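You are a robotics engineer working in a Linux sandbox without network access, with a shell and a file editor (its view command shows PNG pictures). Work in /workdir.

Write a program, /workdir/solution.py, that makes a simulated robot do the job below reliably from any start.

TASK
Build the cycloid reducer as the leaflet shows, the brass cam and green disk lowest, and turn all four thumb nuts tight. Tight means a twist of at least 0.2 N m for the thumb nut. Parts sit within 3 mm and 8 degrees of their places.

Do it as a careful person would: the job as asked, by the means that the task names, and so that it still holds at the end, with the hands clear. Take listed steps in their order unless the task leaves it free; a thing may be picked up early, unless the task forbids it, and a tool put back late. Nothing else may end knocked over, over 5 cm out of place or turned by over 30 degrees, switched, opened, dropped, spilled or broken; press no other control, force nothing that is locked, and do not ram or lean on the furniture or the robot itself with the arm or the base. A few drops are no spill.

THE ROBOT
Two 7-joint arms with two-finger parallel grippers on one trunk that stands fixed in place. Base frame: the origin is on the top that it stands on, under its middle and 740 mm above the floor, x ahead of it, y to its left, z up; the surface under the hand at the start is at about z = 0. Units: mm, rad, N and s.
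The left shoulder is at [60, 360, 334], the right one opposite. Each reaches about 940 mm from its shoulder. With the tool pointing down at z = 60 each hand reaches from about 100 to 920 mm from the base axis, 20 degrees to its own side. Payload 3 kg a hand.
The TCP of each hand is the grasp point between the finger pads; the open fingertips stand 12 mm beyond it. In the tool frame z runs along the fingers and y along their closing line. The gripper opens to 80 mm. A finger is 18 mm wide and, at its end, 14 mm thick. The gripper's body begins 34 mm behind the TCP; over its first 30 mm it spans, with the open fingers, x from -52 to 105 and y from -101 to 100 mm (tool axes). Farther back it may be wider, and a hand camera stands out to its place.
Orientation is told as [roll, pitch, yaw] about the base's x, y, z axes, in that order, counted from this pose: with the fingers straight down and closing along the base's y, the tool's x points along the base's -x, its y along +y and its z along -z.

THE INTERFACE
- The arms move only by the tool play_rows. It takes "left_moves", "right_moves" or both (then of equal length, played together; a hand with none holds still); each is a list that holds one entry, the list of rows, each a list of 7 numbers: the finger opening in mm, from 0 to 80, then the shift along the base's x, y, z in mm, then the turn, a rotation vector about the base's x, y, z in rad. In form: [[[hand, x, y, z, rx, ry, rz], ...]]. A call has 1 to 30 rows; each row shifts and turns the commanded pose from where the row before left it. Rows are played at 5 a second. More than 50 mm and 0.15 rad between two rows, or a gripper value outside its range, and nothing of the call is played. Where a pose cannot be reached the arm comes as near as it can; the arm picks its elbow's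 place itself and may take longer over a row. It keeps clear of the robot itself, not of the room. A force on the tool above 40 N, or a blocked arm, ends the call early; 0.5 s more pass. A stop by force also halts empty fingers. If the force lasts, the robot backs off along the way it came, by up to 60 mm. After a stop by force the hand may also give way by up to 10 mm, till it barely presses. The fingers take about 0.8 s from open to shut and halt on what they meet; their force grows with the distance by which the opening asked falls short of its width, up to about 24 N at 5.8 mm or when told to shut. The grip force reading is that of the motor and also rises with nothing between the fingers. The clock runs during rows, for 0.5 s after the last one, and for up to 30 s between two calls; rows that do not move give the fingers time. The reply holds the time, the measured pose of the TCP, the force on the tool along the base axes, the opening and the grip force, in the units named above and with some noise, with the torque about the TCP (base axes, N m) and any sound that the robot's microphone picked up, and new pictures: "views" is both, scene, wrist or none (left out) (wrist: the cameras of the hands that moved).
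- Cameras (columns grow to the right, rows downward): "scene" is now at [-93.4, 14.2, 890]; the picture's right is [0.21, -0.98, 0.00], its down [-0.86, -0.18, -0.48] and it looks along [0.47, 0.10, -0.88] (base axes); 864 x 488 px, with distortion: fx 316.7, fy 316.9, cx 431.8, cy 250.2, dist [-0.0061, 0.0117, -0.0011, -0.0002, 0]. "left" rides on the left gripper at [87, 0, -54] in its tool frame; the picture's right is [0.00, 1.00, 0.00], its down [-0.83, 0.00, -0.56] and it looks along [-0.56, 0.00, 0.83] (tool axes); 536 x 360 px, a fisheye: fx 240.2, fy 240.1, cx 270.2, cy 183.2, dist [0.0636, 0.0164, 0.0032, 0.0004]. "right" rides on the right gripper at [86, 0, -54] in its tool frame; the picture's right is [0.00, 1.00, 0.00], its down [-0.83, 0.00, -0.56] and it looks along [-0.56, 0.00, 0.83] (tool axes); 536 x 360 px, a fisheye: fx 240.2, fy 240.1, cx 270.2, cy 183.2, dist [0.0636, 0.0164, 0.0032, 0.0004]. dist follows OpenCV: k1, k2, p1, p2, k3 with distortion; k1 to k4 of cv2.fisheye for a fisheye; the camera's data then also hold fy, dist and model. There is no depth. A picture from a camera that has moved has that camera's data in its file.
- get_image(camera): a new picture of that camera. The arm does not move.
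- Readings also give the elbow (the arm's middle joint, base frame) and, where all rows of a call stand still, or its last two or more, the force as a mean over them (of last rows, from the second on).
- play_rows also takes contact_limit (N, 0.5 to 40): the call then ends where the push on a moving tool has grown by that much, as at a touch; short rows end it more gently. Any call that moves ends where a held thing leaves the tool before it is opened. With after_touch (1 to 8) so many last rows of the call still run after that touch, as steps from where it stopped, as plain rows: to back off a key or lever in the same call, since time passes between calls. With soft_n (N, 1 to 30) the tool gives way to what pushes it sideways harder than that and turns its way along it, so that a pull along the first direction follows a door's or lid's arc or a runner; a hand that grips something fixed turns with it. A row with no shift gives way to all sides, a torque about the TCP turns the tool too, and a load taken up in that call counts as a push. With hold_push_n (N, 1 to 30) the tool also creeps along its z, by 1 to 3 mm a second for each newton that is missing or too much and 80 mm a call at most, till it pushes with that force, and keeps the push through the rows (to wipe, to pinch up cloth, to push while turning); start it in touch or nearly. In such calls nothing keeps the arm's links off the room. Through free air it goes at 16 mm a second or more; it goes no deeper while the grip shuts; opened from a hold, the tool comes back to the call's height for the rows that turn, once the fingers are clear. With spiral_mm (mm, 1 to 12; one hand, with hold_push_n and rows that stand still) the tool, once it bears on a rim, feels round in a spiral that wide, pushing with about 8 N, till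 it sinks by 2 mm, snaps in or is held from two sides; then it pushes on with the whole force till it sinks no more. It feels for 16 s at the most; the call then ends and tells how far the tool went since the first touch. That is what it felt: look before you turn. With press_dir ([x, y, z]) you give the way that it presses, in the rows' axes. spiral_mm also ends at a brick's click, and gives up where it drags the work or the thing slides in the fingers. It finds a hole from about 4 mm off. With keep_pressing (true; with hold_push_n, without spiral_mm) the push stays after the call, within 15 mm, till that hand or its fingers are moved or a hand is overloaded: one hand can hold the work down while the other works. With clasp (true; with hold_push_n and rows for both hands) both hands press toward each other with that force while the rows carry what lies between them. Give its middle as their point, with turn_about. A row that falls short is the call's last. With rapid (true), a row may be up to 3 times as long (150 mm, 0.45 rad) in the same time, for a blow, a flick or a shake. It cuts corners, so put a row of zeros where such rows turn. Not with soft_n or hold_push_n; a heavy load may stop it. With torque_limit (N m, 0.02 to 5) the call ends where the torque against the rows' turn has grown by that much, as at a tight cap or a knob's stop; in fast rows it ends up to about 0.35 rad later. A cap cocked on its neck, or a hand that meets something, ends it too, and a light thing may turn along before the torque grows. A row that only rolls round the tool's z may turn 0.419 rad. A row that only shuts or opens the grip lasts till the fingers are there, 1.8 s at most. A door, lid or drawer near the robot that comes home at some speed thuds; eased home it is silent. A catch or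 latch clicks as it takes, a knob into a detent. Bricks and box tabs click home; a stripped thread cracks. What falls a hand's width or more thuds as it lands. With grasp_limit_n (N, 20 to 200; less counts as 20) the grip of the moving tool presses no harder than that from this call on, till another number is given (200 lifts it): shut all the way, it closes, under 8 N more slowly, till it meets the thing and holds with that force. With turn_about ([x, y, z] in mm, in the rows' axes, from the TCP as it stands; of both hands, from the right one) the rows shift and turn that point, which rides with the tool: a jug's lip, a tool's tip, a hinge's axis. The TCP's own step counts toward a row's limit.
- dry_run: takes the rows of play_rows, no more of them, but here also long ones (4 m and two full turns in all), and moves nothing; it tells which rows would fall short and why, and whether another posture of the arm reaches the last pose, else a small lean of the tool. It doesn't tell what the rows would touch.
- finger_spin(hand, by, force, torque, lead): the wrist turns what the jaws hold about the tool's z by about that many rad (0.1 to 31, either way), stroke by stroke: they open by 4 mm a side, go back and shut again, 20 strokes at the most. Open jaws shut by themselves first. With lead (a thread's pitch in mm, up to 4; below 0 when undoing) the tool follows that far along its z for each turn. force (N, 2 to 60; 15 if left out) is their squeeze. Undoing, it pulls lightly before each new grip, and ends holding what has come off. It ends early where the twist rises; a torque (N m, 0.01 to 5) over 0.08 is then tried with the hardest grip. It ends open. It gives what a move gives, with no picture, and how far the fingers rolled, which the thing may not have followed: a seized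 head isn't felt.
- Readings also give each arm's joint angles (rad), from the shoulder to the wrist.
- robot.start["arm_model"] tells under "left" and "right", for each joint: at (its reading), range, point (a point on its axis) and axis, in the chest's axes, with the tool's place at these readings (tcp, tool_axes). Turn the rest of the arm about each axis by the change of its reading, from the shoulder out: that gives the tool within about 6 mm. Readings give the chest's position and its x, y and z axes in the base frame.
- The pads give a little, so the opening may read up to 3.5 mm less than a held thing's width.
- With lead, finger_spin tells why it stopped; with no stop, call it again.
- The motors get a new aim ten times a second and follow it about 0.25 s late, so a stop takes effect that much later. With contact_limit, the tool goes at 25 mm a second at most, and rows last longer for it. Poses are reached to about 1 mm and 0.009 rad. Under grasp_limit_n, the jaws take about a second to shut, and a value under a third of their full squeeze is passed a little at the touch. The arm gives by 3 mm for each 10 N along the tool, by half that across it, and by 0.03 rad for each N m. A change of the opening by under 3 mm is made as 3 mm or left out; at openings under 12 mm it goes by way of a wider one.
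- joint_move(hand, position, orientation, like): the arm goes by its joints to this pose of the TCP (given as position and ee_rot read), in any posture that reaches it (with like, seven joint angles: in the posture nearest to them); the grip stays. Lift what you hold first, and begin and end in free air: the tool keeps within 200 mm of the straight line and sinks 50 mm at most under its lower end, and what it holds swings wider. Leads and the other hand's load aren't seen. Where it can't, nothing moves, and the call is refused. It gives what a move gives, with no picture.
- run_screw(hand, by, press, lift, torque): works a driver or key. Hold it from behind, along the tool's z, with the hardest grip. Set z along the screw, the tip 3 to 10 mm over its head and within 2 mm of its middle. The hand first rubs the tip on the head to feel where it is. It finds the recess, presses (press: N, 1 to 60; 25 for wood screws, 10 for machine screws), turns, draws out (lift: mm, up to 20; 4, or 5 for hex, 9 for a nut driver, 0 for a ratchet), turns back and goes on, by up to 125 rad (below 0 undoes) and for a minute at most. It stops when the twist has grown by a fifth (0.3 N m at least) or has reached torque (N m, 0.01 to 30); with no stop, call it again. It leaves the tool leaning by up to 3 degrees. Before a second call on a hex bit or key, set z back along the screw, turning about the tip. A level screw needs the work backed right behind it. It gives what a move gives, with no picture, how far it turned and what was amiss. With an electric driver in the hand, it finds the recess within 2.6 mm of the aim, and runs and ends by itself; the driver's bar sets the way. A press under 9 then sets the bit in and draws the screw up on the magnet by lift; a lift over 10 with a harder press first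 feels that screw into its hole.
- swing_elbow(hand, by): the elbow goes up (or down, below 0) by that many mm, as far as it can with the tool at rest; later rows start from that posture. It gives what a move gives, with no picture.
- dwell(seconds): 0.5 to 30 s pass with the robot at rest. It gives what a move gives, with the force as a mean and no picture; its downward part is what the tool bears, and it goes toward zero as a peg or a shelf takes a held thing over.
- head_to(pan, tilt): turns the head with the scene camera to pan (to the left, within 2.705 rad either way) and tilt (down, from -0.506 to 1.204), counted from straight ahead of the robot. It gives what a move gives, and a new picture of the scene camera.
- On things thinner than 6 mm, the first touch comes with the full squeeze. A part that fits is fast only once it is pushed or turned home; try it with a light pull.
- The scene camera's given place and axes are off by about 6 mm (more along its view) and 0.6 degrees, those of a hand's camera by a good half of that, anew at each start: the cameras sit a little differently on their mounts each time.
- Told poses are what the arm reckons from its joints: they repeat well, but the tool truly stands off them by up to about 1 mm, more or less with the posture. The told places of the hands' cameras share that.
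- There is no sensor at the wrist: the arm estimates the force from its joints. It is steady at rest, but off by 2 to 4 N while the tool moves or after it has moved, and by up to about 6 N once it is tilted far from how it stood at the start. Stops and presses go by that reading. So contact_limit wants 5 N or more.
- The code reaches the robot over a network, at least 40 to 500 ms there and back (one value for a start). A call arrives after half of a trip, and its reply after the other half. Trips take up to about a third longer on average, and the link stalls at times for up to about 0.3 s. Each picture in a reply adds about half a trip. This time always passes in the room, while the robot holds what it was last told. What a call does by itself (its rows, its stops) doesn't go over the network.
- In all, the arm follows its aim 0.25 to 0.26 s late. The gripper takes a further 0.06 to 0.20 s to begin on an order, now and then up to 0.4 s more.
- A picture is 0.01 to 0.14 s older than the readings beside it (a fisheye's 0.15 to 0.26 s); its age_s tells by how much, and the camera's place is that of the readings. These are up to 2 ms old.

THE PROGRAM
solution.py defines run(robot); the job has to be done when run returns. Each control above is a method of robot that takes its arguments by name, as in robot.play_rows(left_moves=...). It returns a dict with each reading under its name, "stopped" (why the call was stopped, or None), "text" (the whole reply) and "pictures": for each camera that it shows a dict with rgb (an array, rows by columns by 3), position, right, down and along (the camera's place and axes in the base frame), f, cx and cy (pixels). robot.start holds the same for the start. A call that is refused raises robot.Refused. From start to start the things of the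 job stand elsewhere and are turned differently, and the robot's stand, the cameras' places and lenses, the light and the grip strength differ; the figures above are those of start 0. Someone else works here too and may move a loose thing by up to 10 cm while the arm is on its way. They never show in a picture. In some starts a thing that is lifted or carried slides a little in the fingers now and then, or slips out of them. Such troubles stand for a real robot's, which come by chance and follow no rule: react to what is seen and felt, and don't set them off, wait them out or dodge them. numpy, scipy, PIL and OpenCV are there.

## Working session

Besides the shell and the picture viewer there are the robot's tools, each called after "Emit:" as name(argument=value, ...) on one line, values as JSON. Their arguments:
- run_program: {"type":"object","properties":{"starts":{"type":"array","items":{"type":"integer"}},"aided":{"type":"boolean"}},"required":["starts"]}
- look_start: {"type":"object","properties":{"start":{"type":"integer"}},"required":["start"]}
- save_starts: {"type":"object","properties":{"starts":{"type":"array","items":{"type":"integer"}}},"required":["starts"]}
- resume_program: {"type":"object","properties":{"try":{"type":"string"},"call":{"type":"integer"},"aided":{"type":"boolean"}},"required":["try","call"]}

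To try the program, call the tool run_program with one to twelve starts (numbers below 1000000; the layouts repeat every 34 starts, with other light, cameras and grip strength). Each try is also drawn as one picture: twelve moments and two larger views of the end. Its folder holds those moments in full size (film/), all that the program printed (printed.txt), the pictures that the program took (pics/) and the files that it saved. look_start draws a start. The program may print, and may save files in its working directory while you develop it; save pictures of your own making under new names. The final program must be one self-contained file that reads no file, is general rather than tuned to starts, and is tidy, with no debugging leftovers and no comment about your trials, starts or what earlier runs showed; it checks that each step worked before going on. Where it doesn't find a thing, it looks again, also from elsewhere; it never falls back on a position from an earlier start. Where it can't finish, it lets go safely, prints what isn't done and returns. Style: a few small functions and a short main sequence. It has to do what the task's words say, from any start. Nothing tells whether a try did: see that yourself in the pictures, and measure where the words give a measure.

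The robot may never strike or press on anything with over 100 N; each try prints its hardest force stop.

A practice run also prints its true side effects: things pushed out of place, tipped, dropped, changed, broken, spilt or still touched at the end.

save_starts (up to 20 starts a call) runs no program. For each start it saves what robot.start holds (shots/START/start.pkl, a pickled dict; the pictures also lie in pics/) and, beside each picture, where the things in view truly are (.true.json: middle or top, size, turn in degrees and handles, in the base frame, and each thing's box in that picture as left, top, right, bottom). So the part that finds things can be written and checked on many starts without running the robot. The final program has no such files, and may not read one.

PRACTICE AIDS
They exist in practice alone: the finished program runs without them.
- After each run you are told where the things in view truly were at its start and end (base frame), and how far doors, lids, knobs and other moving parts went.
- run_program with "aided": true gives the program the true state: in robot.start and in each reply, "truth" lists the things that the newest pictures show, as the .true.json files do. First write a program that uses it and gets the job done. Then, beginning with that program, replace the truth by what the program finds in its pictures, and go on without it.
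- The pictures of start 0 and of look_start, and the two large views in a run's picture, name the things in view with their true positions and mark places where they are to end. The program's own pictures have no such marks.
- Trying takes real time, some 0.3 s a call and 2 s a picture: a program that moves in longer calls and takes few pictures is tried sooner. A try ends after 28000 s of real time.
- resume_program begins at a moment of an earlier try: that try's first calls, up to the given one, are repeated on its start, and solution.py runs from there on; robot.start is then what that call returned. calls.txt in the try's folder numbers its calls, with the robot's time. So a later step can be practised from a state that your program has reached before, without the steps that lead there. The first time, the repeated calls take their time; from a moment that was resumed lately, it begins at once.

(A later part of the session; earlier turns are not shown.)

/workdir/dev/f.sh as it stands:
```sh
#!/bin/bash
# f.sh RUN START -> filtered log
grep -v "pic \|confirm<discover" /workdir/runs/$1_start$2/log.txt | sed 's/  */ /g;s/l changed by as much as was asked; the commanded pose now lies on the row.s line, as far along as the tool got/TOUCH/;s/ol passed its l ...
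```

```bash
cd /workdir/dev; cat -n p5_bench.py | sed -n 1,250p
```

```text
     1	
     2	
     3	# ---------------------------------------------------------------- the bench and what lies on it
     4	
     5	FURNITURE = Counter(["leaflet", "rack"])
     6	PARTS = Counter(sorted(ORDER, key=lambda part: -SHAPES[part].radius))
     7	
     8	
     9	class Bench:
    10	    """The two hands and all that is known about the things round them."""
    11	
    12	    def __init__(self, robot):
    13	        self.hands = [Hand(robot, side) for side in ("left", "right")]
    14	        self.fixed = [Thing("mast", pose())] + [Thing("arm", pose(*hand.shoulder)) for hand in self.hands]
    15	        self.loose, self.built, self.base, self.walls = [], [], None, (np.inf, -np.inf)
    16	        self.tried, self.refused = [], []  # ways that went wrong, and ways that the arms can't follow
    17	        self.unfound = Counter()
    18	
    19	    def things(self, but=None):
    20	        return [thing for thing in self.fixed + self.loose + self.built if thing is not but]
    21	
    22	    def room(self, but=None):
    23	        return Room(self.things(but) + [Thing("leeway", pose(*hand.shoulder)) for hand in self.hands], self.walls)
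    24	
    25	    def missing(self):
    26	        loads = [hand.load for hand in self.hands if hand.load]
    27	        return FURNITURE + PARTS - Counter(thing.part for thing in self.things() + loads)
    28	
    29	    def park(self, hand):
    30	        if norm(step_between(hand.goal, hand.home)) > 5:
    31	            hand.move(*self.way_to(hand, hand.home) or [above(hand, hand.goal, 0, FAR)], pace=49)
    32	            hand.straighten()
    33	
    34	    def way_to(self, hand, goal):
    35	        room = self.room()
    36	        if room.is_free(hand, hand.goal):
    37	            hand.straighten()
    38	        return room.route(hand, goal)
    39	
    40	    def route(self, hand, goal, *then):
    41	        """A route to the goal, if the arm can follow it and go on through `then`. Parks the other arm first."""
    42	        self.park(self.hands[hand is self.hands[0]])
    43	        route = self.way_to(hand, goal)
    44	        return route if route and hand.reaches([*route, *then]) else None
    45	
    46	    def travel(self, hand, goal):
    47	        route = self.route(hand, goal)
    48	        if not route:
    49	            raise Failed(f"the {hand.side} hand has no way to its place")
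    50	        hand.move(*route, pace=49)
    51	        hand.goal = pose(*step_between(goal, hand.tool)[:3] / 4) @ goal  # bleeds off errors in the commanded pose
    52	
    53	    def look_at(self, hands, target, distance, twist):
    54	        """A view of the target point, if one of the hands can get there."""
    55	        room, options = self.room(), []
    56	        for hand, lean in product(hands, (0, 0.2, -0.2, 0.4, 0.6)):
    57	            tool = viewpoint(hand, target, distance, twist, lean)
    58	            options.append((room.strain(hand, tool, hand_boxes(80)) + 3 * abs(lean) + hand.goal[2, 3] / 100, hand, tool))
    59	        for cost, hand, tool in sorted(options, key=lambda option: option[0]):
    60	            if cost < np.inf:
    61	                with suppress(Failed):
    62	                    self.travel(hand, tool)
    63	                    return [hand.look()]
    64	        return []
    65	
    66	    def confirm(self, thing, views, least=0.4):
    67	        """Tells whether the views show the thing about where it is believed to be, and corrects its pose."""
    68	        shape, others = thing.shape, self.things(thing)
    69	        guesses = nearby(thing.pose, 4, 1, 4 / shape.radius * bool(shape.period), 1.5 / shape.radius)
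    70	        T, match = fit(shape, best_pose(shape, guesses, views, others), views, level(shape), others, (3, 2, 1.5, 1.5))
    71	        if match > least:
    72	            thing.pose = T
    73	        return match > least
    74	
    75	    def notice(self, views):
    76	        """Corrects the poses of the loose things that the views show well, and finds those that were moved."""
    77	        for thing in list(self.loose):
    78	            clear = [view for view in views if norm(view.pose[:3, 3] - thing.pose[:3, 3]) < 280
    79	                     and view.share(thing, self.things(thing)) > 0.8]
    80	            if clear and not self.confirm(thing, clear, 0.3):
    81	                self.loose.remove(thing)
    82	        self.discover(views, FURNITURE, self.fixed, 3)
    83	        self.discover(views, PARTS, self.loose, 1.5)
    84	
    85	    def discover(self, views, parts, known, cell):
    86	        """Adds those of the parts to `known` that are missing and show in the views."""
    87	        chart = Chart(views, self.things(), cell)
    88	        for floor, part in product((0, 8, PLATE_TOP), parts):
    89	            kinds = [kind for kind in PAINTS if kind.endswith(part) and self.missing()[part]]
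    90	            sightings = [(score, Thing(kind, raised(T, floor + 8.5))) for kind in kinds
    91	                         for score, T in chart.likely(SHAPES[kind], PAINTS[kind], floor) if score > 0.5]
    92	            for score, thing in sorted(sightings, key=lambda sighting: -sighting[0]):
    93	                larger = [other for other in self.things() if other.shape.radius > min(thing.shape.radius, 60)]
    94	                thing.pose[2, 3] = max(other.floor(thing.pose) for other in larger)
    95	                if (self.missing()[part] and abs(thing.pose[2, 3] - floor) < 9 and apart(thing.pose, self.base) < 650
    96	                        and not any(other.clashes(thing) for other in self.things())
    97	                        and self.confirm(thing, best_views(views, thing, self.things()), max(0.3, 1.02 - score))):
    98	                    known.append(thing)
    99	
   100	    def search(self, part):
   101	        """Looks for things that have gone missing, first below the hand that worked last, then all over the table."""
   102	        if not any(thing.part == part for thing in self.loose):
   103	            del self.unfound[part]
   104	        last = min((hand.goal[:3, 3] for hand in self.hands), key=lambda place: place[2]) * (1, 1, 0)
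   105	        spots = grid((100, 300, 480), self.base[1, 3] + np.linspace(-540, 540, 7), [0])
   106	        for spot, twist in product([last, *sorted(spots, key=lambda spot: norm(spot - last))], (0.8, -0.8)):
   107	            for view in self.look_at(self.hands, spot, 280, twist) if self.missing() - self.unfound else []:
   108	                self.notice([view])
   109	        self.unfound = self.missing()
   110	
   111	
   112	# The left hand's places for a first look round (x, y, yaw, pitch); the right hand's mirror them.
   113	OUTLOOKS = [(440, 400, 1.0, 0.1), (400, 400, 1.57, 0.15), (315, 360, 0, 0.59), (215, 40, -1.25, 0.59),
   114	            (440, 110, 0, 0.4), (440, 360, 0, 0.35)]
   115	
   116	
   117	def look_round(bench, height):
   118	    views = []
   119	    for hand, (x, y, yaw, pitch) in product(bench.hands, OUTLOOKS):
   120	        side = np.sign(hand.shoulder[1])
   121	        with suppress(Failed):
   122	            bench.travel(hand, above(hand, pose(x, side * y, 0, side * yaw, pitch) @ DOWN, height))
   123	            views.append(hand.look())
   124	    return views
   125	
   126	
   127	def measure_base(bench, guess):
   128	    """Goes round the base with each hand, which also calibrates its camera; gives the views."""
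   129	    bench.fixed.append(Thing("base", guess))
   130	    try:
   131	        rounds = [sum((bench.look_at([hand], guess[:3, 3] + (0, 0, 85), 165, twist) for twist in (-1.8, -0.6, 0.6, 1.8)), [])
   132	                  for hand in bench.hands[::-1]]
   133	        A, B = (calibrate(hand, views, guess) for hand, views in zip(bench.hands[::-1], rounds))
   134	    finally:
   135	        bench.fixed.pop()
   136	    bench.base = best_of(SHAFT, BASE.equivalents(A @ motion(step_of(inv(A) @ B) / 2)), sum(rounds, []))
   137	    bench.fixed.append(Thing("base", bench.base))
   138	    return sum(rounds, [])
   139	
   140	
   141	def survey(bench):
   142	    """Finds the walls, the base and all that lies on the table."""
   143	    views = []
   144	    for height in (205, 250, 300):
   145	        views += look_round(bench, height)
   146	        chart = Chart(views, bench.things(), 3)
   147	        far_edge, right_edge = chart.table_edges()
   148	        bench.walls = far_edge + 30, right_edge - 100
   149	        for _, guess in chart.likely(BASE, GREY)[:1]:
   150	            with suppress(Failed):
   151	                return bench.notice(views + measure_base(bench, guess))
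   152	    raise Stuck("the base was not found")
   153	
   154	
   155	# ---------------------------------------------------------------- choosing how to take and place a part
   156	
   157	Way = namedtuple("Way", "cost hand tool pose")  # pose: that of the part while the hand is at `tool`
   158	Plan = namedtuple("Plan", "cost picks ends")
   159	
   160	
   161	def by_cost(ways):
   162	    return sorted(ways, key=lambda way: way.cost)
   163	
   164	
   165	def count_alike(way, others):
   166	    return sum(other.hand is way.hand and norm(step_between(way.tool, other.tool) * (1, 1, 1, 60, 60, 60)) < 12
   167	               for other in others)
   168	
   169	
   170	def ways_to(bench, room, hand, held, poses, boxes, rise):
   171	    """The hand's ways of being at one of the poses with a part that has the pose `held` in the tool frame."""
   172	    ways = [Way(room.strain(hand, T @ inv(held), boxes, rise), hand, T @ inv(held), T) for T in poses]
   173	    ways = [(way, count_alike(way, bench.tried)) for way in ways if way.cost < np.inf]
   174	    return by_cost(way._replace(cost=way.cost + 10 * failures) for way, failures in ways if failures < 2)
   175	
   176	
   177	def seatings(bench, room, hand, part, held):
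   178	    """The ways of bringing a held part to one of its free seats."""
   179	    seat = SEATS[part]
   180	    free = [bench.base @ place for place in seat.places
   181	            if not any(thing.part == part and apart(thing.pose, bench.base @ place) < 10 for thing in bench.built)]
   182	    poses = [raised(T, seat.drop) for place in free for T in SHAPES[part].equivalents(place)]
   183	    return ways_to(bench, room, hand, held, poses, hand_boxes(seat.opening), seat.free + 12 - seat.drop)
   184	
   185	
   186	def plans_for(bench, thing, grip, direct):
   187	    """Plans for taking a thing with a grip; if `direct`, only those after which it can be seated as it is held."""
   188	    room, boxes, plans = bench.room(thing), hand_boxes(grip.opening, grip.width), []
   189	    for hand, site, pitch in product(bench.hands, grip.sites, grip.pitches):
   190	        held = pose(y=grip.drag) @ hold(thing.kind, site, pitch, grip.depth)
   191	        picks = ways_to(bench, room, hand, held, thing.shape.equivalents(thing.pose), boxes, 10)
   192	        ends = seatings(bench, room, hand, thing.part, held @ thing.shape.turn) if picks and direct else []
   193	        if ends or picks and not direct:
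   194	            cost = 6 * abs(pitch) + hand.goal[2, 3] / 400 + sum(way.cost for way in picks[:1] + ends[:1])
   195	            plans.append(Plan(cost, picks, ends))
   196	    return by_cost(plans)
   197	
   198	
   199	def choose(bench, ways, rise, back=0):
   200	    """The first of the ways that the robot finds itself able to come to from so far above and behind."""
   201	    for way in ways:
   202	        if not count_alike(way, bench.refused):
   203	            if bench.route(way.hand, above(way.hand, way.tool, rise, back), raised(way.tool, rise), way.tool):
   204	                return way
   205	            bench.refused.append(way)
   206	    return None
   207	
   208	
   209	def resting(load):
   210	    """What the load is once it is set down, upright if at all possible, and its pose then in the tool frame."""
   211	    leans = [pose(pitch=pitch) @ DOWN for pitch in np.arange(-0.52, 1.06, 0.01)]
   212	    kind, lean = load.part, max(leans, key=lambda T: (T @ load.pose)[2, 2])
   213	    T = lean @ load.pose
   214	    middle, yaw = T[:3, 3], yaw_of(T)
   215	    if kind == "roller" and T[2, 2] < cos(0.3):
   216	        kind, lean = "lying roller", min(leans, key=lambda T: abs((T @ load.pose)[2, 2]) + 0.1 * abs(T[0, 2]))
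   217	        T = lean @ load.pose @ pose(z=ROLLER.height / 2)
   218	        middle, yaw = T[:3, 3], np.arctan2(T[1, 2], T[0, 2])
   219	    return kind, inv(lean) @ pose(*middle[:2], apply(lean, load.points)[:, 2].min(), yaw)
   220	
   221	
   222	def free_spots(bench, radius):
   223	    """Roomy places on the table, well apart from each other, first those that both arms reach with ease."""
   224	    spots = grid(np.arange(200, 521, 20), bench.base[1, 3] + np.arange(-400, 401, 20))
   225	    space = cKDTree(bench.room().points[:, :2]).query(spots)[0] - radius
   226	    reach = np.array([norm(spots - hand.shoulder, axis=1) for hand in bench.hands])
   227	    cost = np.maximum(0, np.maximum(350 - reach, reach - 600)).sum(0) / 10 - np.minimum(space, 50)
   228	    chosen = []
   229	    for k in np.argsort(cost):
   230	        if space[k] > 10 and all(norm(spots[k] - spot) > 70 for spot in chosen):
   231	            chosen.append(spots[k])
   232	    return chosen[:12]
   233	
   234	
   235	# ---------------------------------------------------------------- the steps
   236	
   237	def fetch(bench, part):
   238	    """Takes a part of this kind, if it can in a way that suits its seat, else in any way, else one that is in the way."""
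   239	    wanted = sorted((thing for thing in bench.loose if thing.part == part),
   240	                    key=lambda thing: (thing.kind == part, apart(thing.pose, bench.base)))
   241	    if not wanted:
   242	        raise Stuck(f"the {part} was not found")
   243	    gaps = {thing: apart(thing.pose, wanted[0].pose) - thing.shape.radius for thing in bench.loose if thing.part != part}
   244	    around_it = sorted((thing for thing in gaps if gaps[thing] < 130), key=gaps.get)
   245	    for thing, grip, direct in ([(thing, GRIPS[thing.kind][0], True) for thing in wanted]
   246	                                + [(thing, grip, False) for thing in wanted + around_it for grip in GRIPS[thing.kind]]):
   247	        for plan in plans_for(bench, thing, grip, direct):
   248	            pick = choose(bench, plan.picks, 10, FAR)
   249	            if pick and (not direct or choose(bench, plan.ends, SEATS[part].free + 12 - SEATS[part].drop)):
   250	                bench.tried.append(pick)
```

```bash
cd /workdir/dev; cat -n p5_bench.py | sed -n 251,470p; cat dbg.py off.py
```

```text
   251	                thing.pose = pick.pose
   252	                grasp(bench, pick.hand, thing, grip, inv(pick.tool) @ pick.pose)
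   253	                return bench.tried.pop().hand
   254	    raise Stuck(f"the {part} cannot be reached")
   255	
   256	
   257	def close_in(bench, hand, thing, grip, held):
   258	    """Brings the open jaws round the thing, looking at it twice on the way; tells whether nothing was in their way."""
   259	    hand.aim = grip.opening
   260	    bench.travel(hand, above(hand, thing.pose @ inv(held), 10, FAR))
   261	    far = hand.look()
   262	    bench.notice([far])
   263	    if thing not in bench.loose or bench.room(thing).clearance(hand, thing.pose @ inv(held), hand_boxes(hand.aim)) < -1:
   264	        raise Failed(f"the {thing.kind} is not quite where it was")
   265	    if not hand.feel_to(above(hand, thing.pose @ inv(held), 10, NEAR), 12, 12):
   266	        return False
   267	    views = [view for view in (hand.look(), far) if view.share(thing, bench.things(thing)) > 0.3]
   268	    if views and not (bench.confirm(thing, views[:1]) and bench.confirm(thing, views)):
   269	        bench.loose.remove(thing)
   270	        raise Failed(f"the {thing.kind} is gone")
   271	    tool = thing.pose @ inv(held)
   272	    hand.move(above(hand, tool, 10, NEAR - 10), pace=12)
   273	    return hand.feel_to(raised(tool, 10), 12, 10) and hand.feel_to(tool, 12, 10)
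   274	
   275	
   276	def grasp(bench, hand, thing, grip, held):
   277	    """Grips the thing and lifts it off."""
   278	    if close_in(bench, hand, thing, grip, held):
   279	        hand.grip(0)
   280	    if not abs(hand.width - grip.width + 0.7) < 2.5:
   281	        hand.grip(grip.opening)
   282	        hand.move(above(hand, hand.goal, 5, NEAR), pace=12)
   283	        raise Failed(f"the {thing.kind} was missed")
   284	    bench.loose.remove(thing)
   285	    hand.load, hand.load_views = Thing(thing.part, pose(y=-grip.drag) @ inv(hand.tool) @ thing.pose @ thing.shape.turn), []
   286	    hand.move(raised(hand.goal, 10), above(hand, hand.goal, 10, NEAR), pace=12)
   287	    inspect(hand)
   288	
   289	
   290	def inspect(hand):
   291	    """Looks how the load sits in the fingers; gives the view and how far that is from what was believed."""
   292	    load, view = hand.load, hand.look()
   293	    shape, views = load.shape, [view.in_hand()]
   294	    spread = 1, 1, 0.5, 0.02, 0.02, 1.5 / shape.radius if shape.period else 0.001
   295	    T, match = fit(shape, load.pose, views, spread)
   296	    if match < 0.75:
   297	        shifts = np.linspace(-10, 10, 21)
   298	        slides = [pose(x, 0, z, pitch=pitch) @ T for x, z, pitch in grid(shifts, shifts, np.linspace(-0.35, 0.35, 15))]
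   299	        slid, slid_match = fit(shape, best_pose(shape, slides, views, blur=1.5), views, spread)
   300	        if slid_match > match + 0.08:
   301	            T, hand.load_views = slid, []
   302	    if load.part in KEYED:
   303	        hand.load_views += views
   304	        turned = best_of(shape, [T @ pose(yaw=yaw) for yaw in shape.turns(1.2 / shape.radius)], hand.load_views)
   305	        T = fit(shape, turned if abs(yaw_of(inv(T) @ turned)) > 4 / shape.radius else T, views, spread)[0]
   306	    change, load.pose = step_of(inv(load.pose) @ T), T
   307	    return view, norm(change * (1, 1, 1, 30, 30, 30))
   308	
   309	
   310	def true_seat(bench, hand, view, place):
   311	    """The seat as this view shows it: the arm's errors differ with its posture, and the flange has some play."""
   312	    others = bench.built + [Thing(hand.load.kind, view.tool @ hand.load.pose)]
   313	    base, match = fit(BASE, bench.base, [view], (2, 2, 2, 0.002, 0.002, 0.01), others)
   314	    place = base @ inv(bench.base) @ place
   315	    if hand.load.part == "bearing":
   316	        flange = others.pop(-2)
   317	        found, match = fit(flange.shape, base @ inv(bench.base) @ flange.pose, [view], (2, 2, 0.3, 0.002, 0.002, 0.001), others)
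   318	        place[:2, 3] = found[:2, 3] if match > 0.4 else place[:2, 3]
   319	    return place
   320	
   321	
   322	def insert(bench, hand):
   323	    """Brings the load to a free seat and lets it go there; tells whether it went in."""
   324	    seat = SEATS[hand.load.part]
   325	    for _ in range(4):
   326	        way = choose(bench, seatings(bench, bench.room(), hand, hand.load.part, hand.load.pose), seat.free + 12 - seat.drop)
   327	        if way is None:
   328	            return False
   329	        bench.tried.append(way)
   330	        place = raised(way.pose, -seat.drop)
   331	        bench.travel(hand, raised(place, seat.free + 12) @ inv(hand.load.pose))
   332	        view, change = inspect(hand)
   333	        if change > 4:
   334	            bench.tried.pop()
   335	            continue
   336	        aim = true_seat(bench, hand, view, place)
   337	        over, down = (raised(aim, height) @ inv(hand.load.pose) for height in (seat.free, seat.drop))
   338	        hand.move(over, pace=6)
   339	        if not hand.feel_to(down, 4, 8):
   340	            hand.press_in(10)
   341	        if hand.tool[2, 3] < down[2, 3] + 2.5:
   342	            return check_seat(bench, hand, let_go(hand, seat.opening, hand.load.kind, place), aim)
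   343	        hand.move(raised(hand.goal, over[2, 3] - hand.goal[2, 3]), pace=10)
   344	    return False
   345	
   346	
   347	def let_go(hand, opening, kind, T):
   348	    hand.load = None
   349	    hand.grip(opening)
   350	    hand.move(raised(hand.goal, 20), above(hand, hand.goal, 20, NEAR), pace=15)
   351	    return Thing(kind, T)
   352	
   353	
   354	def check_seat(bench, hand, thing, aim):
   355	    """Looks, if need be from several sides, whether the thing sits right down on its seat; if not, it counts as loose."""
   356	    views, others = [hand.look()], bench.things()
   357	    for twists in ((), (1.2,), (-1.2,)):
   358	        views += [view for twist in twists for view in bench.look_at([hand], aim[:3, 3], 160, twist)]
   359	        T = best_of(thing.shape, [raised(aim, z) for z in range(0, SEATS[thing.part].free, 3)], views, others)
   360	        T, match = fit(thing.shape, T, views, (1, 1, 2, 0.02, 0.02, 0.03), others)
   361	        if match > 0.4 and apart(aim, T) < 3 and abs(T[2, 3] - aim[2, 3]) < 3:
   362	            bench.built.append(thing)
   363	            return True
   364	    if match > 0.4:
   365	        bench.loose.append(Thing(thing.kind, T))
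   366	    raise Failed(f"the {thing.kind} is not on its seat")
   367	
   368	
   369	def put_aside(bench, hand):
   370	    """Sets the load down on a free spot, if possible so that it can be taken from there straight to its seat."""
   371	    kind, held = resting(hand.load)
   372	    room, opening = bench.room(), hand.width + 11
   373	    turned = [[pose(*spot, 0, yaw) for yaw in np.arange(0, 2 * pi, 0.3)] for spot in free_spots(bench, SHAPES[kind].radius)]
   374	    ways = [way for poses in turned for way in ways_to(bench, room, hand, held, poses, hand_boxes(opening), 20)[:6:2]]
   375	    for direct, way in product((True, False), ways):
   376	        if plans_for(bench, Thing(kind, way.pose), GRIPS[kind][0], direct) and choose(bench, [way], 20):
   377	            bench.tried.append(way)
   378	            bench.travel(hand, raised(way.tool, 20))
   379	            hand.feel_to(raised(way.tool, -1), 4, 8)
   380	            if hand.tool[2, 3] > way.tool[2, 3] + 3:
   381	                raise Failed("the spot is not free")
   382	            bench.tried.pop()
   383	            return bench.loose.append(let_go(hand, opening, kind, way.pose))
   384	    raise Stuck(f"there is no room to set the {kind} down")
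   385	
   386	
   387	def install(bench, part):
   388	    """Gets one more part of this kind onto its seat, or else one step nearer to it; tells which."""
   389	    hand = next((hand for hand in bench.hands if hand.load), None)
   390	    if hand is None:
   391	        bench.search(part)
   392	        hand = fetch(bench, part)
   393	    if hand.load.part == part and insert(bench, hand):
   394	        return True
   395	    put_aside(bench, hand)
   396	    return False
   397	
   398	
   399	def tighten(bench, nut):
   400	    """Runs a nut down its stud and turns it tight; tells whether it is felt to be tight and seen to be down."""
   401	    grip, room = GRIPS["nut"][0], bench.room(nut)
   402	    held = hold("nut", pose(), 0, grip.depth)
   403	    sweeps = {hand: [from_polar(hand, *polar(hand, nut.pose @ inv(held))[:3], twist) for twist in np.linspace(-0.3, -2.6, 9)]
   404	              for hand in bench.hands}
   405	    hand = min(sweeps, key=lambda hand: sum(min(room.strain(hand, T, hand_boxes(grip.opening)), 99) for T in sweeps[hand]))
   406	    hand.aim = grip.opening
   407	    bench.travel(hand, above(hand, sweeps[hand][0], 35))
   408	    locate_nut(bench, hand, nut)
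   409	    tool = pose(*nut.pose[:3, 3] - (sweeps[hand][0] @ held)[:3, 3]) @ sweeps[hand][0]
   410	    hand.move(raised(tool, 22), pace=12)
   411	    hand.feel_to(tool, 6, 10)
   412	    lowest, tight = tool[2, 3] - (nut.pose[2, 3] - NUT_DOWN) - 1.5, False
   413	    for _ in range(6):
   414	        angle = 2 * pi * (hand.goal[2, 3] - lowest) / NUT_PITCH
   415	        tight = tight or angle > 1 and hand.spin(min(31, angle), 1.25 * TIGHT)
   416	    tight = hand.spin(0.5, 1.6 * TIGHT) or tight or hand.spin(0.5, 1.1 * TIGHT)
   417	    hand.move(raised(hand.goal, 20), above(hand, hand.goal, 45), pace=15)
   418	    locate_nut(bench, hand, nut)
   419	    return tight and nut.pose[2, 3] < NUT_DOWN + 2
   420	
   421	
   422	def locate_nut(bench, hand, nut):
   423	    """Looks how far down its stud a nut is."""
   424	    views, others = [hand.look()], bench.things(nut)
   425	    poses = [raised(nut.pose, z - nut.pose[2, 3]) @ pose(yaw=yaw)
   426	             for z in np.arange(NUT_DOWN - 1, NUT_START + 3, 0.75) for yaw in nut.shape.turns(0.1)]
   427	    nut.pose, match = fit(nut.shape, best_pose(nut.shape, poses, views, others), views, (0.5, 0.5, 1, 0.001, 0.001, 0.1), others)
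   428	
   429	
   430	def persist(bench, step, what, goes):
   431	    """Has so many goes at a step, each from what is then seen and felt; tells whether it was done."""
   432	    bench.tried.clear()
   433	    for _ in range(goes):
   434	        bench.refused.clear()
   435	        try:
   436	            if step(bench, what):
   437	                return True
   438	        except Failed as mishap:
   439	            print(f"Trying again: {mishap}.")
   440	    return False
   441	
   442	
   443	def withdraw(bench):
   444	    """Sets down what is still held and takes both hands out of the way."""
   445	    for hand in sorted(bench.hands, key=lambda hand: not hand.load):
   446	        with suppress(Failed, Stuck):
   447	            if hand.load:
   448	                put_aside(bench, hand)
   449	        with suppress(Failed):
   450	            if hand.load:
   451	                hand.feel_to(raised(hand.goal, -hand.goal[2, 3]), 6, 8)
   452	                let_go(hand, hand.width + 11, hand.load.kind, hand.tool @ hand.load.pose)
   453	        with suppress(Failed):
   454	            bench.park(hand)
   455	
   456	
   457	def run(robot):
   458	    bench = Bench(robot)
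   459	    try:
   460	        survey(bench)
   461	        for part in ORDER:
   462	            if not persist(bench, install, part, 14):
   463	                raise Stuck(f"the {part} did not go in")
   464	        slack = [nut for nut in bench.built[-4:] if not persist(bench, tighten, nut, 3)]
   465	        print(f"Not done: {len(slack)} of the nuts did not come tight." if slack else "The reducer is built and tight.")
   466	    except Stuck as trouble:
   467	        print(f"Not done: {trouble}. Still to fit: {', '.join(ORDER[len(bench.built):])}. No nut is tight yet.")
   468	    finally:
   469	        withdraw(bench)


# ---- development logging
import sys as _sys, time as _time
np.set_printoptions(precision=1,suppress=True,linewidth=200,sign=' ')
S6=np.array((1,1,1,57.3,57.3,57.3))
_log=open('log.txt','w'); _print=print; _calls=[0]
def log(*a): _print(*a,file=_log,flush=True)
def print(*a): log('!!',*a); _print(*a)
def _who(k=2): return _sys._getframe(k).f_code.co_name
def _name(shape): return next((k for k,s in SHAPES.items() if s is shape),'BASE' if shape is BASE else '?')
_fit=fit
def fit(shape,guess,views,*a,**k):
    T,m=_fit(shape,guess,views,*a,**k); w=_who()
    if w=='confirm': w+='<'+_who(3)
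    if (w!='confirm<notice' or m<.55) and w!='calibrate': log(f'    fit {w} {_name(shape)} {m:.2f}',step_of(inv(guess)@T)*S6,'at',T[:3,3])
    return T,m
_best_of=best_of
def best_of(shape,poses,*a,**k):
    T=_best_of(shape,poses,*a,**k); log(f'    best_of {_who()} {_name(shape)} {[i for i,p in enumerate(poses) if p is T]}/{len(poses)}'); return T
def _wrap(name,show=lambda *a:''):
    f=globals()[name]
    def g(*a,**k):
        log(f'  > {name}',show(*a,**k),f'call {_calls[0]}'); t=_time.process_time(); r=f(*a,**k)
        if _time.process_time()-t>25: log(f'  < {name} cpu {_time.process_time()-t:.0f}')
        return r
    globals()[name]=g
import pickle as _pk
def _dump(b):
    T=lambda ts:[(t.kind,t.pose) for t in ts]
    H=[{k:(T([v])[0] if k=='load' and v else v) for k,v in h.__dict__.items() if k not in ('robot','reading','load_views')} for h in b.hands]
    _pk.dump((T(b.fixed),T(b.loose),b.base,b.walls,T(b.built),H),open(f'state_{_calls[0]:04d}.pkl','wb')); return ''
def _restore(robot,data):
    fx,lo,base,walls,bu,H=_pk.loads(data); b=Bench.__new__(Bench); T=lambda ts:[Thing(*t) for t in ts]
    b.fixed,b.loose,b.built,b.base,b.walls,b.tried,b.refused,b.hands,b.unfound=T(fx),T(lo),T(bu),base,walls,[],[],[],Counter()
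    r=robot.dwell(seconds=.5)
    for d in H:
        h=Hand.__new__(Hand); h.__dict__.update(d); h.robot,h.reading,h.load_views=robot,r,[]; h.load=h.load and Thing(*h.load); b.hands.append(h)
    return b
_wrap('install',lambda b,p:p.upper()+_dump(b)); _wrap('put_aside'); _wrap('survey'); _wrap('tighten',lambda b,n,*a:str(n.pose[:3,3])+_dump(b))
_wrap('grasp',lambda b,h,t,g,held:f'{h.side} {t.kind} {t.pose[:3,3]} polar {polar(h,t.pose@inv(held))*(1,57.3,1,57.3,57.3,57.3)}')
def _state(h): return f"{h.side[0]} {np.array(h.read('position'))} F {np.array(h.read('contact_force'))} w {h.width} el {norm(h.read('elbow')-arm_line(h,h.tool)[0][-1]):.0f} {(h.reading['stopped'] or '')[-110:]}"
def _method(name,show):
    f=getattr(Hand,name)
    def g(h,*a,**k):
        try: r=f(h,*a,**k)
        except Failed: log(f'    {name} FAILED <{_who()}',_state(h)); raise
        s=show(h,r,*a,**k)
        if s is not None: log(f'    {name}',s,_state(h))
        return r
    setattr(Hand,name,g)
_method('feel_to',lambda h,r,g,*a:step_between(g,h.tool)*S6); _method('press_in',lambda *a:''); _method('grip',lambda h,r,w:None if w else '')
_method('spin',lambda h,r,*a:f"{a} rolled {h.reading['fingers rolled']} twist {polar(h,h.tool)[3]:.2f}"); _method('move',lambda *a,**k:None)
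_method('reaches',lambda h,r,p:None if r else f'NO {_who(4)} {p[-1][:3,3]} '+h.robot.last_dry[h.robot.last_dry.find('fall short'):][:120])
class _Robot:
    def __init__(s,r): s._r=r; s.start=r.start; s.Refused=r.Refused
    def __getattr__(s,n):
        def g(**k):
            _calls[0]+=1; r=getattr(s._r,n)(**k)
            if n=='dry_run': s.last_dry=r['text']
            if n=='joint_move': log('    joint_move',k['hand'],r[k['hand']+'_joint angles'],r['stopped'])
            if 'sound' in r or 'thud' in r.get('text','') or 'crack' in r.get('text',''): log('    SOUND',r.get('sound'))
            for c in r.get('pictures',{}): log(f'    pic {_calls[0]} {c}')
            return r
        return g
_run=run
def run(robot):
    import traceback
    try: globals().get('main',_run)(_Robot(robot))
    except Exception: print(traceback.format_exc())
    _print('calls',_calls[0],'cpu',round(_time.process_time()))
def _resume(robot):
    bench=_restore(robot,STATE); globals()['Bench']=lambda r:bench; globals()['survey']=lambda b:None
    rest=ORDER[len(bench.built):]; _all=list(ORDER)
    class _O(list):
        def __iter__(s): return iter(rest)
    globals()['ORDER']=_O(_all); _run(robot)
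# offline helpers: exec the library, rebuild Views from saved runs
import pickle,sys,glob,json,time
exec(''.join(open(f).read() for f in sorted(glob.glob('/workdir/dev/p[0-9]_*.py'))))
np.set_printoptions(precision=2,suppress=True,linewidth=170)
def loadpic(p):
    c=json.load(open(p.replace('.png','.json'))); c['rgb']=cv2.imread(p)[:,:,::-1].copy(); return c
class FakeRobot:
    def __init__(s,n): s.start=pickle.load(open(f'/workdir/shots/{n}/start.pkl','rb'))
def mkview(p,h,w=80):
    h.reading=dict(h.reading); h.reading[h.side+'_gripper_width']=w; return View(loadpic(p),h)
def overlay(v,items,k=3,box=None,gain=1.3,others=()):
    im=cv2.resize(np.clip(v.rgb*gain,0,255).astype('uint8'),None,fx=k,fy=k,interpolation=cv2.INTER_CUBIC)
    for shape,T in items:
        P,_=v.edges(shape,T,others)
        for u in v.project(apply(T,P)): cv2.circle(im,tuple(np.round((u+.5)*k-.5).astype(int)),0 if k<4 else 1,(255,0,255),-1)
    if box: im=im[box[1]*k:box[3]*k,box[0]*k:box[2]*k]
    return np.ascontiguousarray(im[:,:,::-1])
def state(run):
    return eval([l for f in glob.glob(f'/workdir/runs/{run}*/**/*.txt',recursive=True) for l in open(f) if l.startswith('STATE')][-1][6:])
def strength(v,shape,T,others=()):
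    P,t=v.edges(shape,T,others)
    uv,n=v.normals(P,t,T)
    c=norm(sample(v.tones,(uv+.6*n)[None])-sample(v.tones,(uv-.6*n)[None]),axis=-1)[0]
    return np.sqrt(c).mean()
def tune(make,x0,steps,cases,rounds=4):
    # cases: (view,T,spread,others); coordinate search on shape parameters, refitting poses
    x=np.array(x0,float); steps=np.array(steps,float); Ts=[c[1] for c in cases]
    f=lambda x:np.mean([strength(c[0],sh,T,c[3]) for sh in [make(*map(float,x))] for c,T in zip(cases,Ts)])
    for r in range(rounds):
        Ts=[fit(make(*map(float,x)),T,[c[0]],c[2],c[3],reaches=(2,1.5,1.5))[0] for c,T in zip(cases,Ts)]
        for i in range(len(x)):
            ds=np.linspace(-2,2,7)*steps[i]; vals=[f(x+np.eye(len(x))[i]*d) for d in ds]
            x[i]+=ds[np.argmax(vals)]
        steps*=.6; print(x,round(max(vals),3))
    return x,Ts
def zoom(v,shape,T,half,k,others=(),dots=True,gain=1.3):
    u=v.project(apply(T,np.array([0,0,shape.height/2]))).astype(int); u=np.clip(u,half,np.array(v.rgb.shape[1::-1])-half)
    return overlay(v,[(shape,T)] if dots else [],k,(u[0]-half,u[1]-half,u[0]+half,u[1]+half),gain,others)
def load_run(n,run='030'):
    d=glob.glob(f'/workdir/runs/{run}_start{n}')[0]; S=eval(open(d+'/state.txt').read()[6:]); r=FakeRobot(n%34)
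    hands=[Hand(r,'left'),Hand(r,'right')]; views=[]
    for h,m,b in zip(hands,S['mount'],S['base']):
        h.mount,h.base=np.array(m),np.array(b)
        views.append([mkview(f,h) for f in sorted(glob.glob(f'{d}/pics/*_{h.side}.png')) if '/000_' not in f])
    return hands,views
def truths(n):
    out=[]
    for f in sorted(glob.glob(f'/workdir/shots/{n}/pics/*.true.json')):
        for t in json.load(open(f))['things']:
            if not any(t['centre']==o['centre'] for o in out): out.append(t)
    return out
L12=[1,18,2,3,6,7,10,13,14,20,24,33]
def load_bench(n):
    B=Bench(FakeRobot(n%34)); fx,lo,B.base,B.walls=pickle.load(open(f'/workdir/dev/bench/bench{n}.pkl','rb'))[:4]; B.fixed=[Thing(*x) for x in fx]; B.loose=[Thing(*x) for x in lo]
    for h in B.hands: h.goal=h.home
    return B
def load_state(run,call=None):
    d=glob.glob(f'/workdir/runs/{run}')[0]; n=int(d.split('start')[-1])
    fs=sorted(glob.glob(d+'/state_*.pkl')); f=fs[0] if call is None else f'{d}/state_{call:04d}.pkl'
    fx,lo,base,walls,bu,H=pickle.load(open(f,'rb')); B=Bench(FakeRobot(n%34)); T=lambda ts:[Thing(*t) for t in ts]
    B.fixed,B.loose,B.built,B.base,B.walls=T(fx),T(lo),T(bu),base,walls
    for h,x in zip(B.hands,H): h.__dict__.update(x); h.load=h.load and Thing(*h.load)
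    B.files=[f for f in sorted(glob.glob(d+'/pics/*.png')) if '/000_' not in f]
    B.view=lambda f,w=80:mkview(f if isinstance(f,str) else glob.glob(f'{d}/pics/{f:03d}_*.png')[0],B.hands['right' in (f if isinstance(f,str) else glob.glob(f'{d}/pics/{f:03d}_*.png')[0])],w)
    return B
```

```bash
cd /workdir; for s in 6 15 59; do echo "=== $s"; dev/f.sh 039 $s | grep -m2 -A22 "grasp.*lying" | cut -c1-170; done
```

```text
=== 6
 > grasp left lying roller [ 212.5 -190. 0. ] polar [572.9 -74.1 16.5 108. -30.6 15.6] call 71
 feel_to [-0.1 0.7 0.5 -0. -0.1 0.1] l [ 230. -194. 47.6] F [ 0.7 0.5 1. ] w 30.8 el 42 
 fit confirm<close_in lying roller 0.73 [ 0.2 -0. 0. -0. -0. -0.4] at [ 210.9 -190. 0. ]
 fit confirm<close_in lying roller 0.60 [ 0.2 0. -0. -0. -0. -0.4] at [ 211.1 -190. 0. ]
 feel_to [-0.1 0.3 0.3 -0. -0.2 -0.1] l [ 215.7 -190.9 26.8] F [ 0.4 1.3 1.3] w 30.8 el 44 
 feel_to [-0.4 0.4 0. -0. -0.2 -0.1] l [ 215.4 -190.8 16.5] F [ 0.8 0.9 1.1] w 30.8 el 44 
 grip l [ 215.4 -190.8 16.6] F [ 0.9 0.8 1.1] w 17.0 el 44 
 fit inspect roller 0.76 [ 1. 0.7 -0.2 -0.2 0.5 -0. ] at [ 8. 0.4 15.8]
 fit inspect roller 0.70 [ 0.8 0.1 0.2 -0.3 0.1 -0. ] at [ 7.4 0.4 16.4]
 fit inspect roller 0.65 [-0.5 -0.1 0.2 -0.1 -0.2 -0. ] at [ 9.4 0.3 16.3]
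 fit true_seat BASE 0.73 [-0.6 -0.1 -0.4 -0.1 0.1 -0. ] at [309.7 50.4 -0.3]
 feel_to [-0.3 -1.3 19.4 -0.2 0.4 0.1] l [ 353.8 97.1 114.2] F [ 1.6 -1.2 1. ] w 17.0 el 39 TOUCH
 press_in l [ 353.8 96.2 93.3] F [ 0.4 1. -0.7] w 17.0 el 43 SANK
 best_of check_seat roller [0]/9
 fit check_seat roller 0.48 [ 0.1 0.1 -0.1 -0.2 0.1 -0. ] at [ 349.4 90. 77.4]
 > install ROLLER call 92
 > grasp left roller [203.1 -6.9 0. ] polar [395. -68.9 22.8 1.4 19.8 20.7] call 94
 feel_to [-0.6 -0.4 0.5 0.1 0.1 -0.1] l [197.4 -18.7 55.3] F [ 0.9 0.9 1.4] w 31.0 el 98 
 fit confirm<close_in roller 0.75 [ 0.4 0. -0. -0. -0. -0. ] at [203.6 -5. 0. ]
 fit confirm<close_in roller 0.65 [ 0.2 -0. -0. -0. -0. -0. ] at [203.5 -5.2 -0. ]
 feel_to [-0.5 -0.1 0.3 0.1 0.1 -0.1] l [202.3 -7. 33.1] F [-0.6 0.1 3.1] w 31.0 el 105 
 feel_to [-0.7 -0.1 0.2 0.1 0.1 -0.1] l [202.1 -7. 23. ] F [-0.1 1.3 2.1] w 31.0 el 109 
 grip l [202.2 -6.9 23.1] F [-0.1 1.4 2.1] w 17.0 el 109 
=== 15
 > grasp left lying roller [ 366.9 -287.1 -0. ] polar [713.3 -64.9 16.5 -81.3 27.7 -20.3] call 75
 feel_to [-0.4 1.1 -0.9 -0.1 0. 0.1] l [ 348.4 -279.5 46.2] F [ 1.9 0.4 0. ] w 30.8 el 41 
 fit confirm<close_in lying roller 0.70 [ 0.6 0.1 0. -0. -0. 0.1] at [ 367.5 -285.3 0. ]
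 fit confirm<close_in lying roller 0.70 [ 0.2 -0. -0. -0. -0. 0.3] at [ 367.3 -285.2 0. ]
 feel_to [ 0.1 1. -0.6 -0.1 -0. 0.2] l [ 362.8 -283.1 25.9] F [ 0.7 0.5 0.8] w 30.8 el 41 
 feel_to [ 0. -0. 0.2 -0.2 -0. 0.1] l [ 362.7 -284.1 16.7] F [ 1.3 0.8 0.4] w 30.8 el 39 
 grip l [ 362.2 -283.8 17. ] F [ 0.7 0.4 3. ] w 16.8 el 40 
 fit inspect roller 0.64 [-0.1 0.7 0.1 -0.2 -0.1 -0. ] at [ 8.9 0.9 15.7]
 fit inspect roller 0.68 [-0.8 -0.3 -0.2 -0.4 -0.4 -0. ] at [ 1.5 0.6 20.1]
 fit inspect roller 0.75 [ 1.3 0. 0.4 -0.1 -0.4 0. ] at [ 7.9 1. 16.5]
 fit true_seat BASE 0.75 [-0.2 0.7 0.2 -0. -0. 0.1] at [309.9 -49.1 -0.1]
 feel_to [ 0.3 -0.5 20.2 -0.1 -0. 0.3] l [ 312.8 15.2 115.9] F [ 3.8 -1.2 2.5] w 16.8 el 315 TOUCH
 press_in l [ 313.5 13.5 93.6] F [ 3.3 0.4 1.9] w 16.8 el 320 SANK
 best_of check_seat roller [0]/9
 fit check_seat roller 0.70 [ 1.1 -0.4 -0. 0. -0.2 0.1] at [ 309.2 6.1 77.8]
 > install ROLLER call 96
 joint_move left [-0.887, 1.026, 1.173, 2.742, -0.548, 0.061, -1.232] stopped (left hand): the force on the toHIT 54 N 
 > grasp left roller [401.5 -80. 0. ] polar [558.8 -52.1 23. 74.6 -19.8 34.9] call 99
 feel_to [ 2.8 -0.7 0.9 -0.1 -0.2 0.1] l [420.6 -87.1 53. ] F [ 0. -1.7 1. ] w 30.8 el 86 
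!! Trying again: the roller was missed.
 > install ROLLER call 105
 joint_move left [0.778, 0.867, 0.019, 1.41, 0.243, 1.522, 0.307] None
 > grasp left roller [401. -79.4 0. ] polar [557.4 -52. 23. 97. -31.6 24.7] call 108
=== 59
 > grasp right lying roller [ 316.8 156.4 0. ] polar [581.7 63.7 16.5 -34.3 -6.4 33.8] call 78
 feel_to [ 0.1 -0.3 -0.6 -0.1 0. -0.1] r [ 323.2 173.8 46.5] F [ 0.7 1.9 1.5] w 30.5 el 37 
 fit confirm<close_in lying roller 0.77 [-0.3 0.2 -0. 0. -0. 0. ] at [317.5 155.7 -0. ]
 fit confirm<close_in lying roller 0.73 [ 0.1 -0.1 -0. 0. -0. -0.3] at [317.6 155.7 -0. ]
 feel_to [ 0.5 -0.2 -0.3 -0. -0. 0.2] r [ 319.5 160.1 26.2] F [ 0.4 1.6 1.4] w 30.5 el 40 
 feel_to [ 0.4 -0.5 -0.4 -0.1 0. 0.1] r [ 319.4 159.8 16.1] F [ 0.7 2.6 2.5] w 30.5 el 40 
 grip r [ 319.2 160. 16.2] F [ 0.5 2.9 1.9] w 17.0 el 39 
 fit inspect roller 0.37 [ 0.6 0.2 -0.2 0. 0.2 0. ] at [ 8.6 0.4 15.3]
 fit inspect roller 0.56 [ 0.6 -0.3 0.2 0.2 -0.3 0. ] at [ 2.9 0.1 19.2]
 fit inspect roller 0.59 [ 0.6 -0.3 0.1 -0.3 -0.2 -0. ] at [ 2.4 -0.2 19.6]
 fit inspect roller 0.60 [-0.5 -0.1 -0.1 -0.4 -0. 0. ] at [-1.2 -0.3 22.3]
 fit true_seat BASE 0.71 [-0.7 1.1 -0.1 0.1 0.1 -0.2] at [309.3 50.8 -0.6]
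 feel_to [ 0. 0.8 24.4 -0.1 0.1 0.1] r [ 376.4 51.3 120. ] F [ 0.1 2. 2.5] w 17.0 el 102 TOUCH
 press_in r [ 369.9 49.8 111.4] F [ 0.9 1.5 3.5] w 17.0 el 105 SANK
 fit inspect roller 0.62 [ 0.4 0.2 0.2 -0. -0.4 -0. ] at [ 2. -0. 19.7]
 fit inspect roller 0.61 [-0.8 0.1 -0.2 0.2 -0.2 -0. ] at [-1.3 0.1 22.3]
 fit true_seat BASE 0.76 [-0.2 1.4 -0. 0.1 0.1 -0.1] at [309.8 51.1 -0.6]
 feel_to [ 0.5 -0.1 24.8 -0.3 0.3 -0.1] r [314.8 -15.6 120.3] F [-0.7 0.5 2.4] w 17.0 el 42 TOUCH
 press_in r [317.8 -26.1 96.2] F [ 0.3 0.7 2. ] w 17.0 el 65 SANK
 best_of check_seat roller [8]/9
 fit check_seat roller 0.34 [-0.5 0.1 -0. 0.4 0. 0. ] at [310. -5.6 101.3]
 joint_move right [0.438, 0.033, 0.283, 2.669, 1.342, 0.7, -2.445] None
 best_of check_seat roller [8]/9
--
 > grasp left lying roller [ 316.4 -155.1 6. ] polar [575.2 -63.5 22. -4.4 -0. 0. ] call 325
 feel_to [ 0.2 -0.3 0.1 -0. -0. -0. ] l [ 316.5 -155.6 57.1] F [-2.2 0.7 0.7] w 31.0 el 7 
 fit confirm<close_in lying roller 0.53 [ 0. 0.2 0. -0. -0. 0.4] at [ 316.5 -154.6 6. ]
 fit confirm<close_in lying roller 0.53 [-0. 0.2 -0. -0. -0. 0. ] at [ 316.5 -154.8 6. ]
 feel_to [-0.2 -0.7 0.3 -0. -0.1 0.1] l [ 316.3 -155.5 32.3] F [-0.8 -0.6 0.3] w 31.0 el 7 
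 feel_to [-0.1 -0.3 0.7 -0. -0.1 0.1] l [ 316.4 -155.1 22.7] F [-0.1 0.4 -1. ] w 31.0 el 7 
 grip l [ 316.4 -155.1 22.7] F [ 0. 0.5 -0.9] w 22.0 el 7 
 fit inspect roller 0.68 [ 0.1 -1. 0.1 0.3 -0.1 -0. ] at [ 1.3 10.8 7.8]
 fit inspect roller 0.62 [-0.9 -0.9 0. 0.2 -0.3 -0. ] at [ 0.8 10.8 8.2]
 > put_aside call 336
 feel_to [ 0. -0.2 0.7 -0. -0. -0.1] l [ 380.8 208.4 16.5] F [-1.3 1.4 1.2] w 22.0 el 25 TOUCH
 > install ROLLER call 342
 joint_move left [0.454, 0.143, -0.01, 2.847, 0.003, 0.152, -0.67] None
 reaches NO choose [ 384.3 211.9 16.5] fall short: row 16 (row 16: the arm is stretched; short by 13.0 mm and 0.017 rad; another posture of the arm reaches the r [ 499.3 
 reaches NO choose [ 265.8 5.4 94.3] fall short: row 11, 12, 13, 14 (row 11: joint 5, 7 at its end (1 is at the shoulder); short by 40.0 mm and 0.087 rad; an r [ 499.3 -3
 > grasp right lying roller [ 380. 209.8 0. ] polar [656.1 60.5 13.5 -79.3 -0. 0. ] call 348
 fit confirm<notice lying roller 0.41 [-0.2 -0.2 -0. 0. -0. 0.1] at [376.3 212.3 -0. ]
!! Trying again: the lying roller is not quite where it was.
 > install ROLLER call 351
 joint_move right [1.04, 0.604, 0.017, 1.798, -0.01, 0.738, 0.606] None
 reaches NO choose [ 266.4 3.8 95.3] fall short: row 11 (row 11: joint 5, 7 at its end (1 is at the shoulder); short by 25.0 mm and 0.017 rad; no clear postu r [ 382.8 21
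 > grasp right lying roller [376.3 212.3 -0. ] polar [657.1 60.8 16.5 -95.8 26.6 21.7] call 355
 fit confirm<notice lying roller 0.47 [ 0.4 -0.9 0. 0. -0. -0. ] at [ 376.4 215.5 0. ]
```

```bash
cd /workdir; dev/f.sh 039 35 | grep -B12 -A4 -i "forearm" | cut -c1-220 | head -60; grep -h "joint_move" runs/039_start*/log.txt | wc -l
```

```text
!! Trying again: the roller is not quite where it was.
 > install ROLLER call 303
 > grasp right lying roller [ 272.6 159.6 77.8] polar [563.7 67.6 91.3 -87.3 0. -0. ] call 304
 fit confirm<notice lying roller 0.20 [ 0.1 0.5 -0. -0. 0. 0.7] at [ 271.3 155.2 77.8]
!! Trying again: the lying roller is not quite where it was.
 > install ROLLER call 307
 joint_move right [1.162, 0.227, 0.017, 2.164, -0.012, 0.742, 0.744] None
 > grasp right roller [295.7 331.7 -0. ] polar [ 730.8 71.2 20. 120.1 0. 0. ] call 310
 fit confirm<notice roller 0.00 [ 0. 0. 0. 0. 0. 0.] at [299.5 330.3 -0. ]
!! Trying again: the roller is not quite where it was.
 > install ROLLER call 313
 joint_move right [1.201, 0.812, 0.054, 1.407, -0.04, 0.923, -2.861] None
 move FAILED <park r [ 525. -302.6 516.4] F [-2.1 0.6 0.8] w 31.0 el 72 4 (right hand): the arm was blocked (forearm on something outside); the commanded pose is now the measured one
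!! Trying again: the right hand did not get to its place.
 > install ROLLER call 319
 joint_move right [0.115, -0.29, 0.005, 1.915, 0.007, 1.497, -0.183] None
 > grasp left roller [ 264.2 525. 0. ] polar [263.7 39.4 22.5 106.8 -45.5 24.3] call 323
300
```

```bash
cd /workdir; for s in 35 59 6 5 15 44 20 2 3; do echo "=== $s"; awk '/> install/{i=1} i&&/confirm<discover/{print}' runs/039_start$s/log.txt | sed 's/  */ /g; s/fit confirm<discover//; s/\[.*\] at//' | awk '{m=($1=="lying"||$1=="steel"||$1=="brass"||$1=="green"||$1=="yellow")?$3:$2; if (m>0.33) print}' | head -40; done
```

```text
=== 35
  roller 0.69  [ 414.6 275.1 0. ]
  roller 0.34  [ 220.2 82. 0. ]
  roller 0.48  [326.7 386.9 -0. ]
  roller 0.68  [ 133.6 74.1 0. ]
  lying roller 0.56  [ 272.6 159.6 77.8]
  roller 0.64  [295.7 331.7 -0. ]
  roller 0.37  [ 264.2 525. 0. ]
  roller 0.61  [ 136.9 51.1 0. ]
  lying roller 0.54  [139.8 319.7 -0. ]
=== 59
  roller 0.45  [ 311.5 -123.4 6. ]
  lying roller 0.66  [ 316.4 -155.1 6. ]
=== 6
=== 5
  steel cam 0.81  [ 402.4 -222.4 -0. ]
=== 15
=== 44
  roller 0.83  [ 120.9 -170.4 -0. ]
=== 20
=== 2
  nut 1.00  [ 464.2 -240.2 -0. ]
  lying roller 0.57  [ 489.6 -322.6 0. ]
  lying roller 0.68  [ 252.6 20. 0. ]
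=== 3
  roller 0.71  [ 456.6 -214.1 -0. ]
```

```bash
cd /workdir; grep -h "Trying again\|Not done" runs/039_start*/log.txt | sort | uniq -c | sort -rn; ls runs/039_start35 | head; cat runs/039_start35/printed.txt | tail -30
```

```text
     16 !! Trying again: the spot is not free.
      9 !! Trying again: the roller is not quite where it was.
      7 !! Trying again: the right hand did not get to its place.
      4 !! Trying again: the roller is gone.
      2 !! Trying again: the steel cam is not quite where it was.
      2 !! Trying again: the part slipped out of the fingers.
      2 !! Trying again: the lying roller is not quite where it was.
      2 !! Not done: the roller did not go in. Still to fit: roller, brass cam, green disk, steel cam, yellow disk, flange, bearing, cover, nut, nut, nut, nut. No nut is tight yet.
      2 !! Not done: the roller cannot be reached. Still to fit: roller, brass cam, green disk, steel cam, yellow disk, flange, bearing, cover, nut, nut, nut, nut. No nut is tight yet.
      1 !! Trying again: the roller was missed.
      1 !! Trying again: the roller is not on its seat.
      1 !! Trying again: the green disk is not on its seat.
      1 !! Trying again: the flange is not quite where it was.
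      1 !! Trying again: the cover was missed.
      1 !! Not done: the green disk was not found. Still to fit: green disk, steel cam, yellow disk, flange, bearing, cover, nut, nut, nut, nut. No nut is tight yet.
calls.txt
film
film.png
log.txt
pics
printed.txt
solution.py
state_0074.pkl
state_0097.pkl
state_0122.pkl
Trying again: the roller is gone.
Trying again: the roller is not quite where it was.
Trying again: the roller is not quite where it was.
Trying again: the roller is not quite where it was.
Trying again: the roller is not quite where it was.
Trying again: the lying roller is not quite where it was.
Trying again: the roller is not quite where it was.
Trying again: the right hand did not get to its place.
Trying again: the roller is gone.
Trying again: the roller is not quite where it was.
Trying again: the roller is not quite where it was.
Not done: the roller cannot be reached. Still to fit: roller, brass cam, green disk, steel cam, yellow disk, flange, bearing, cover, nut, nut, nut, nut. No nut is tight yet.
calls 353 cpu 165
```

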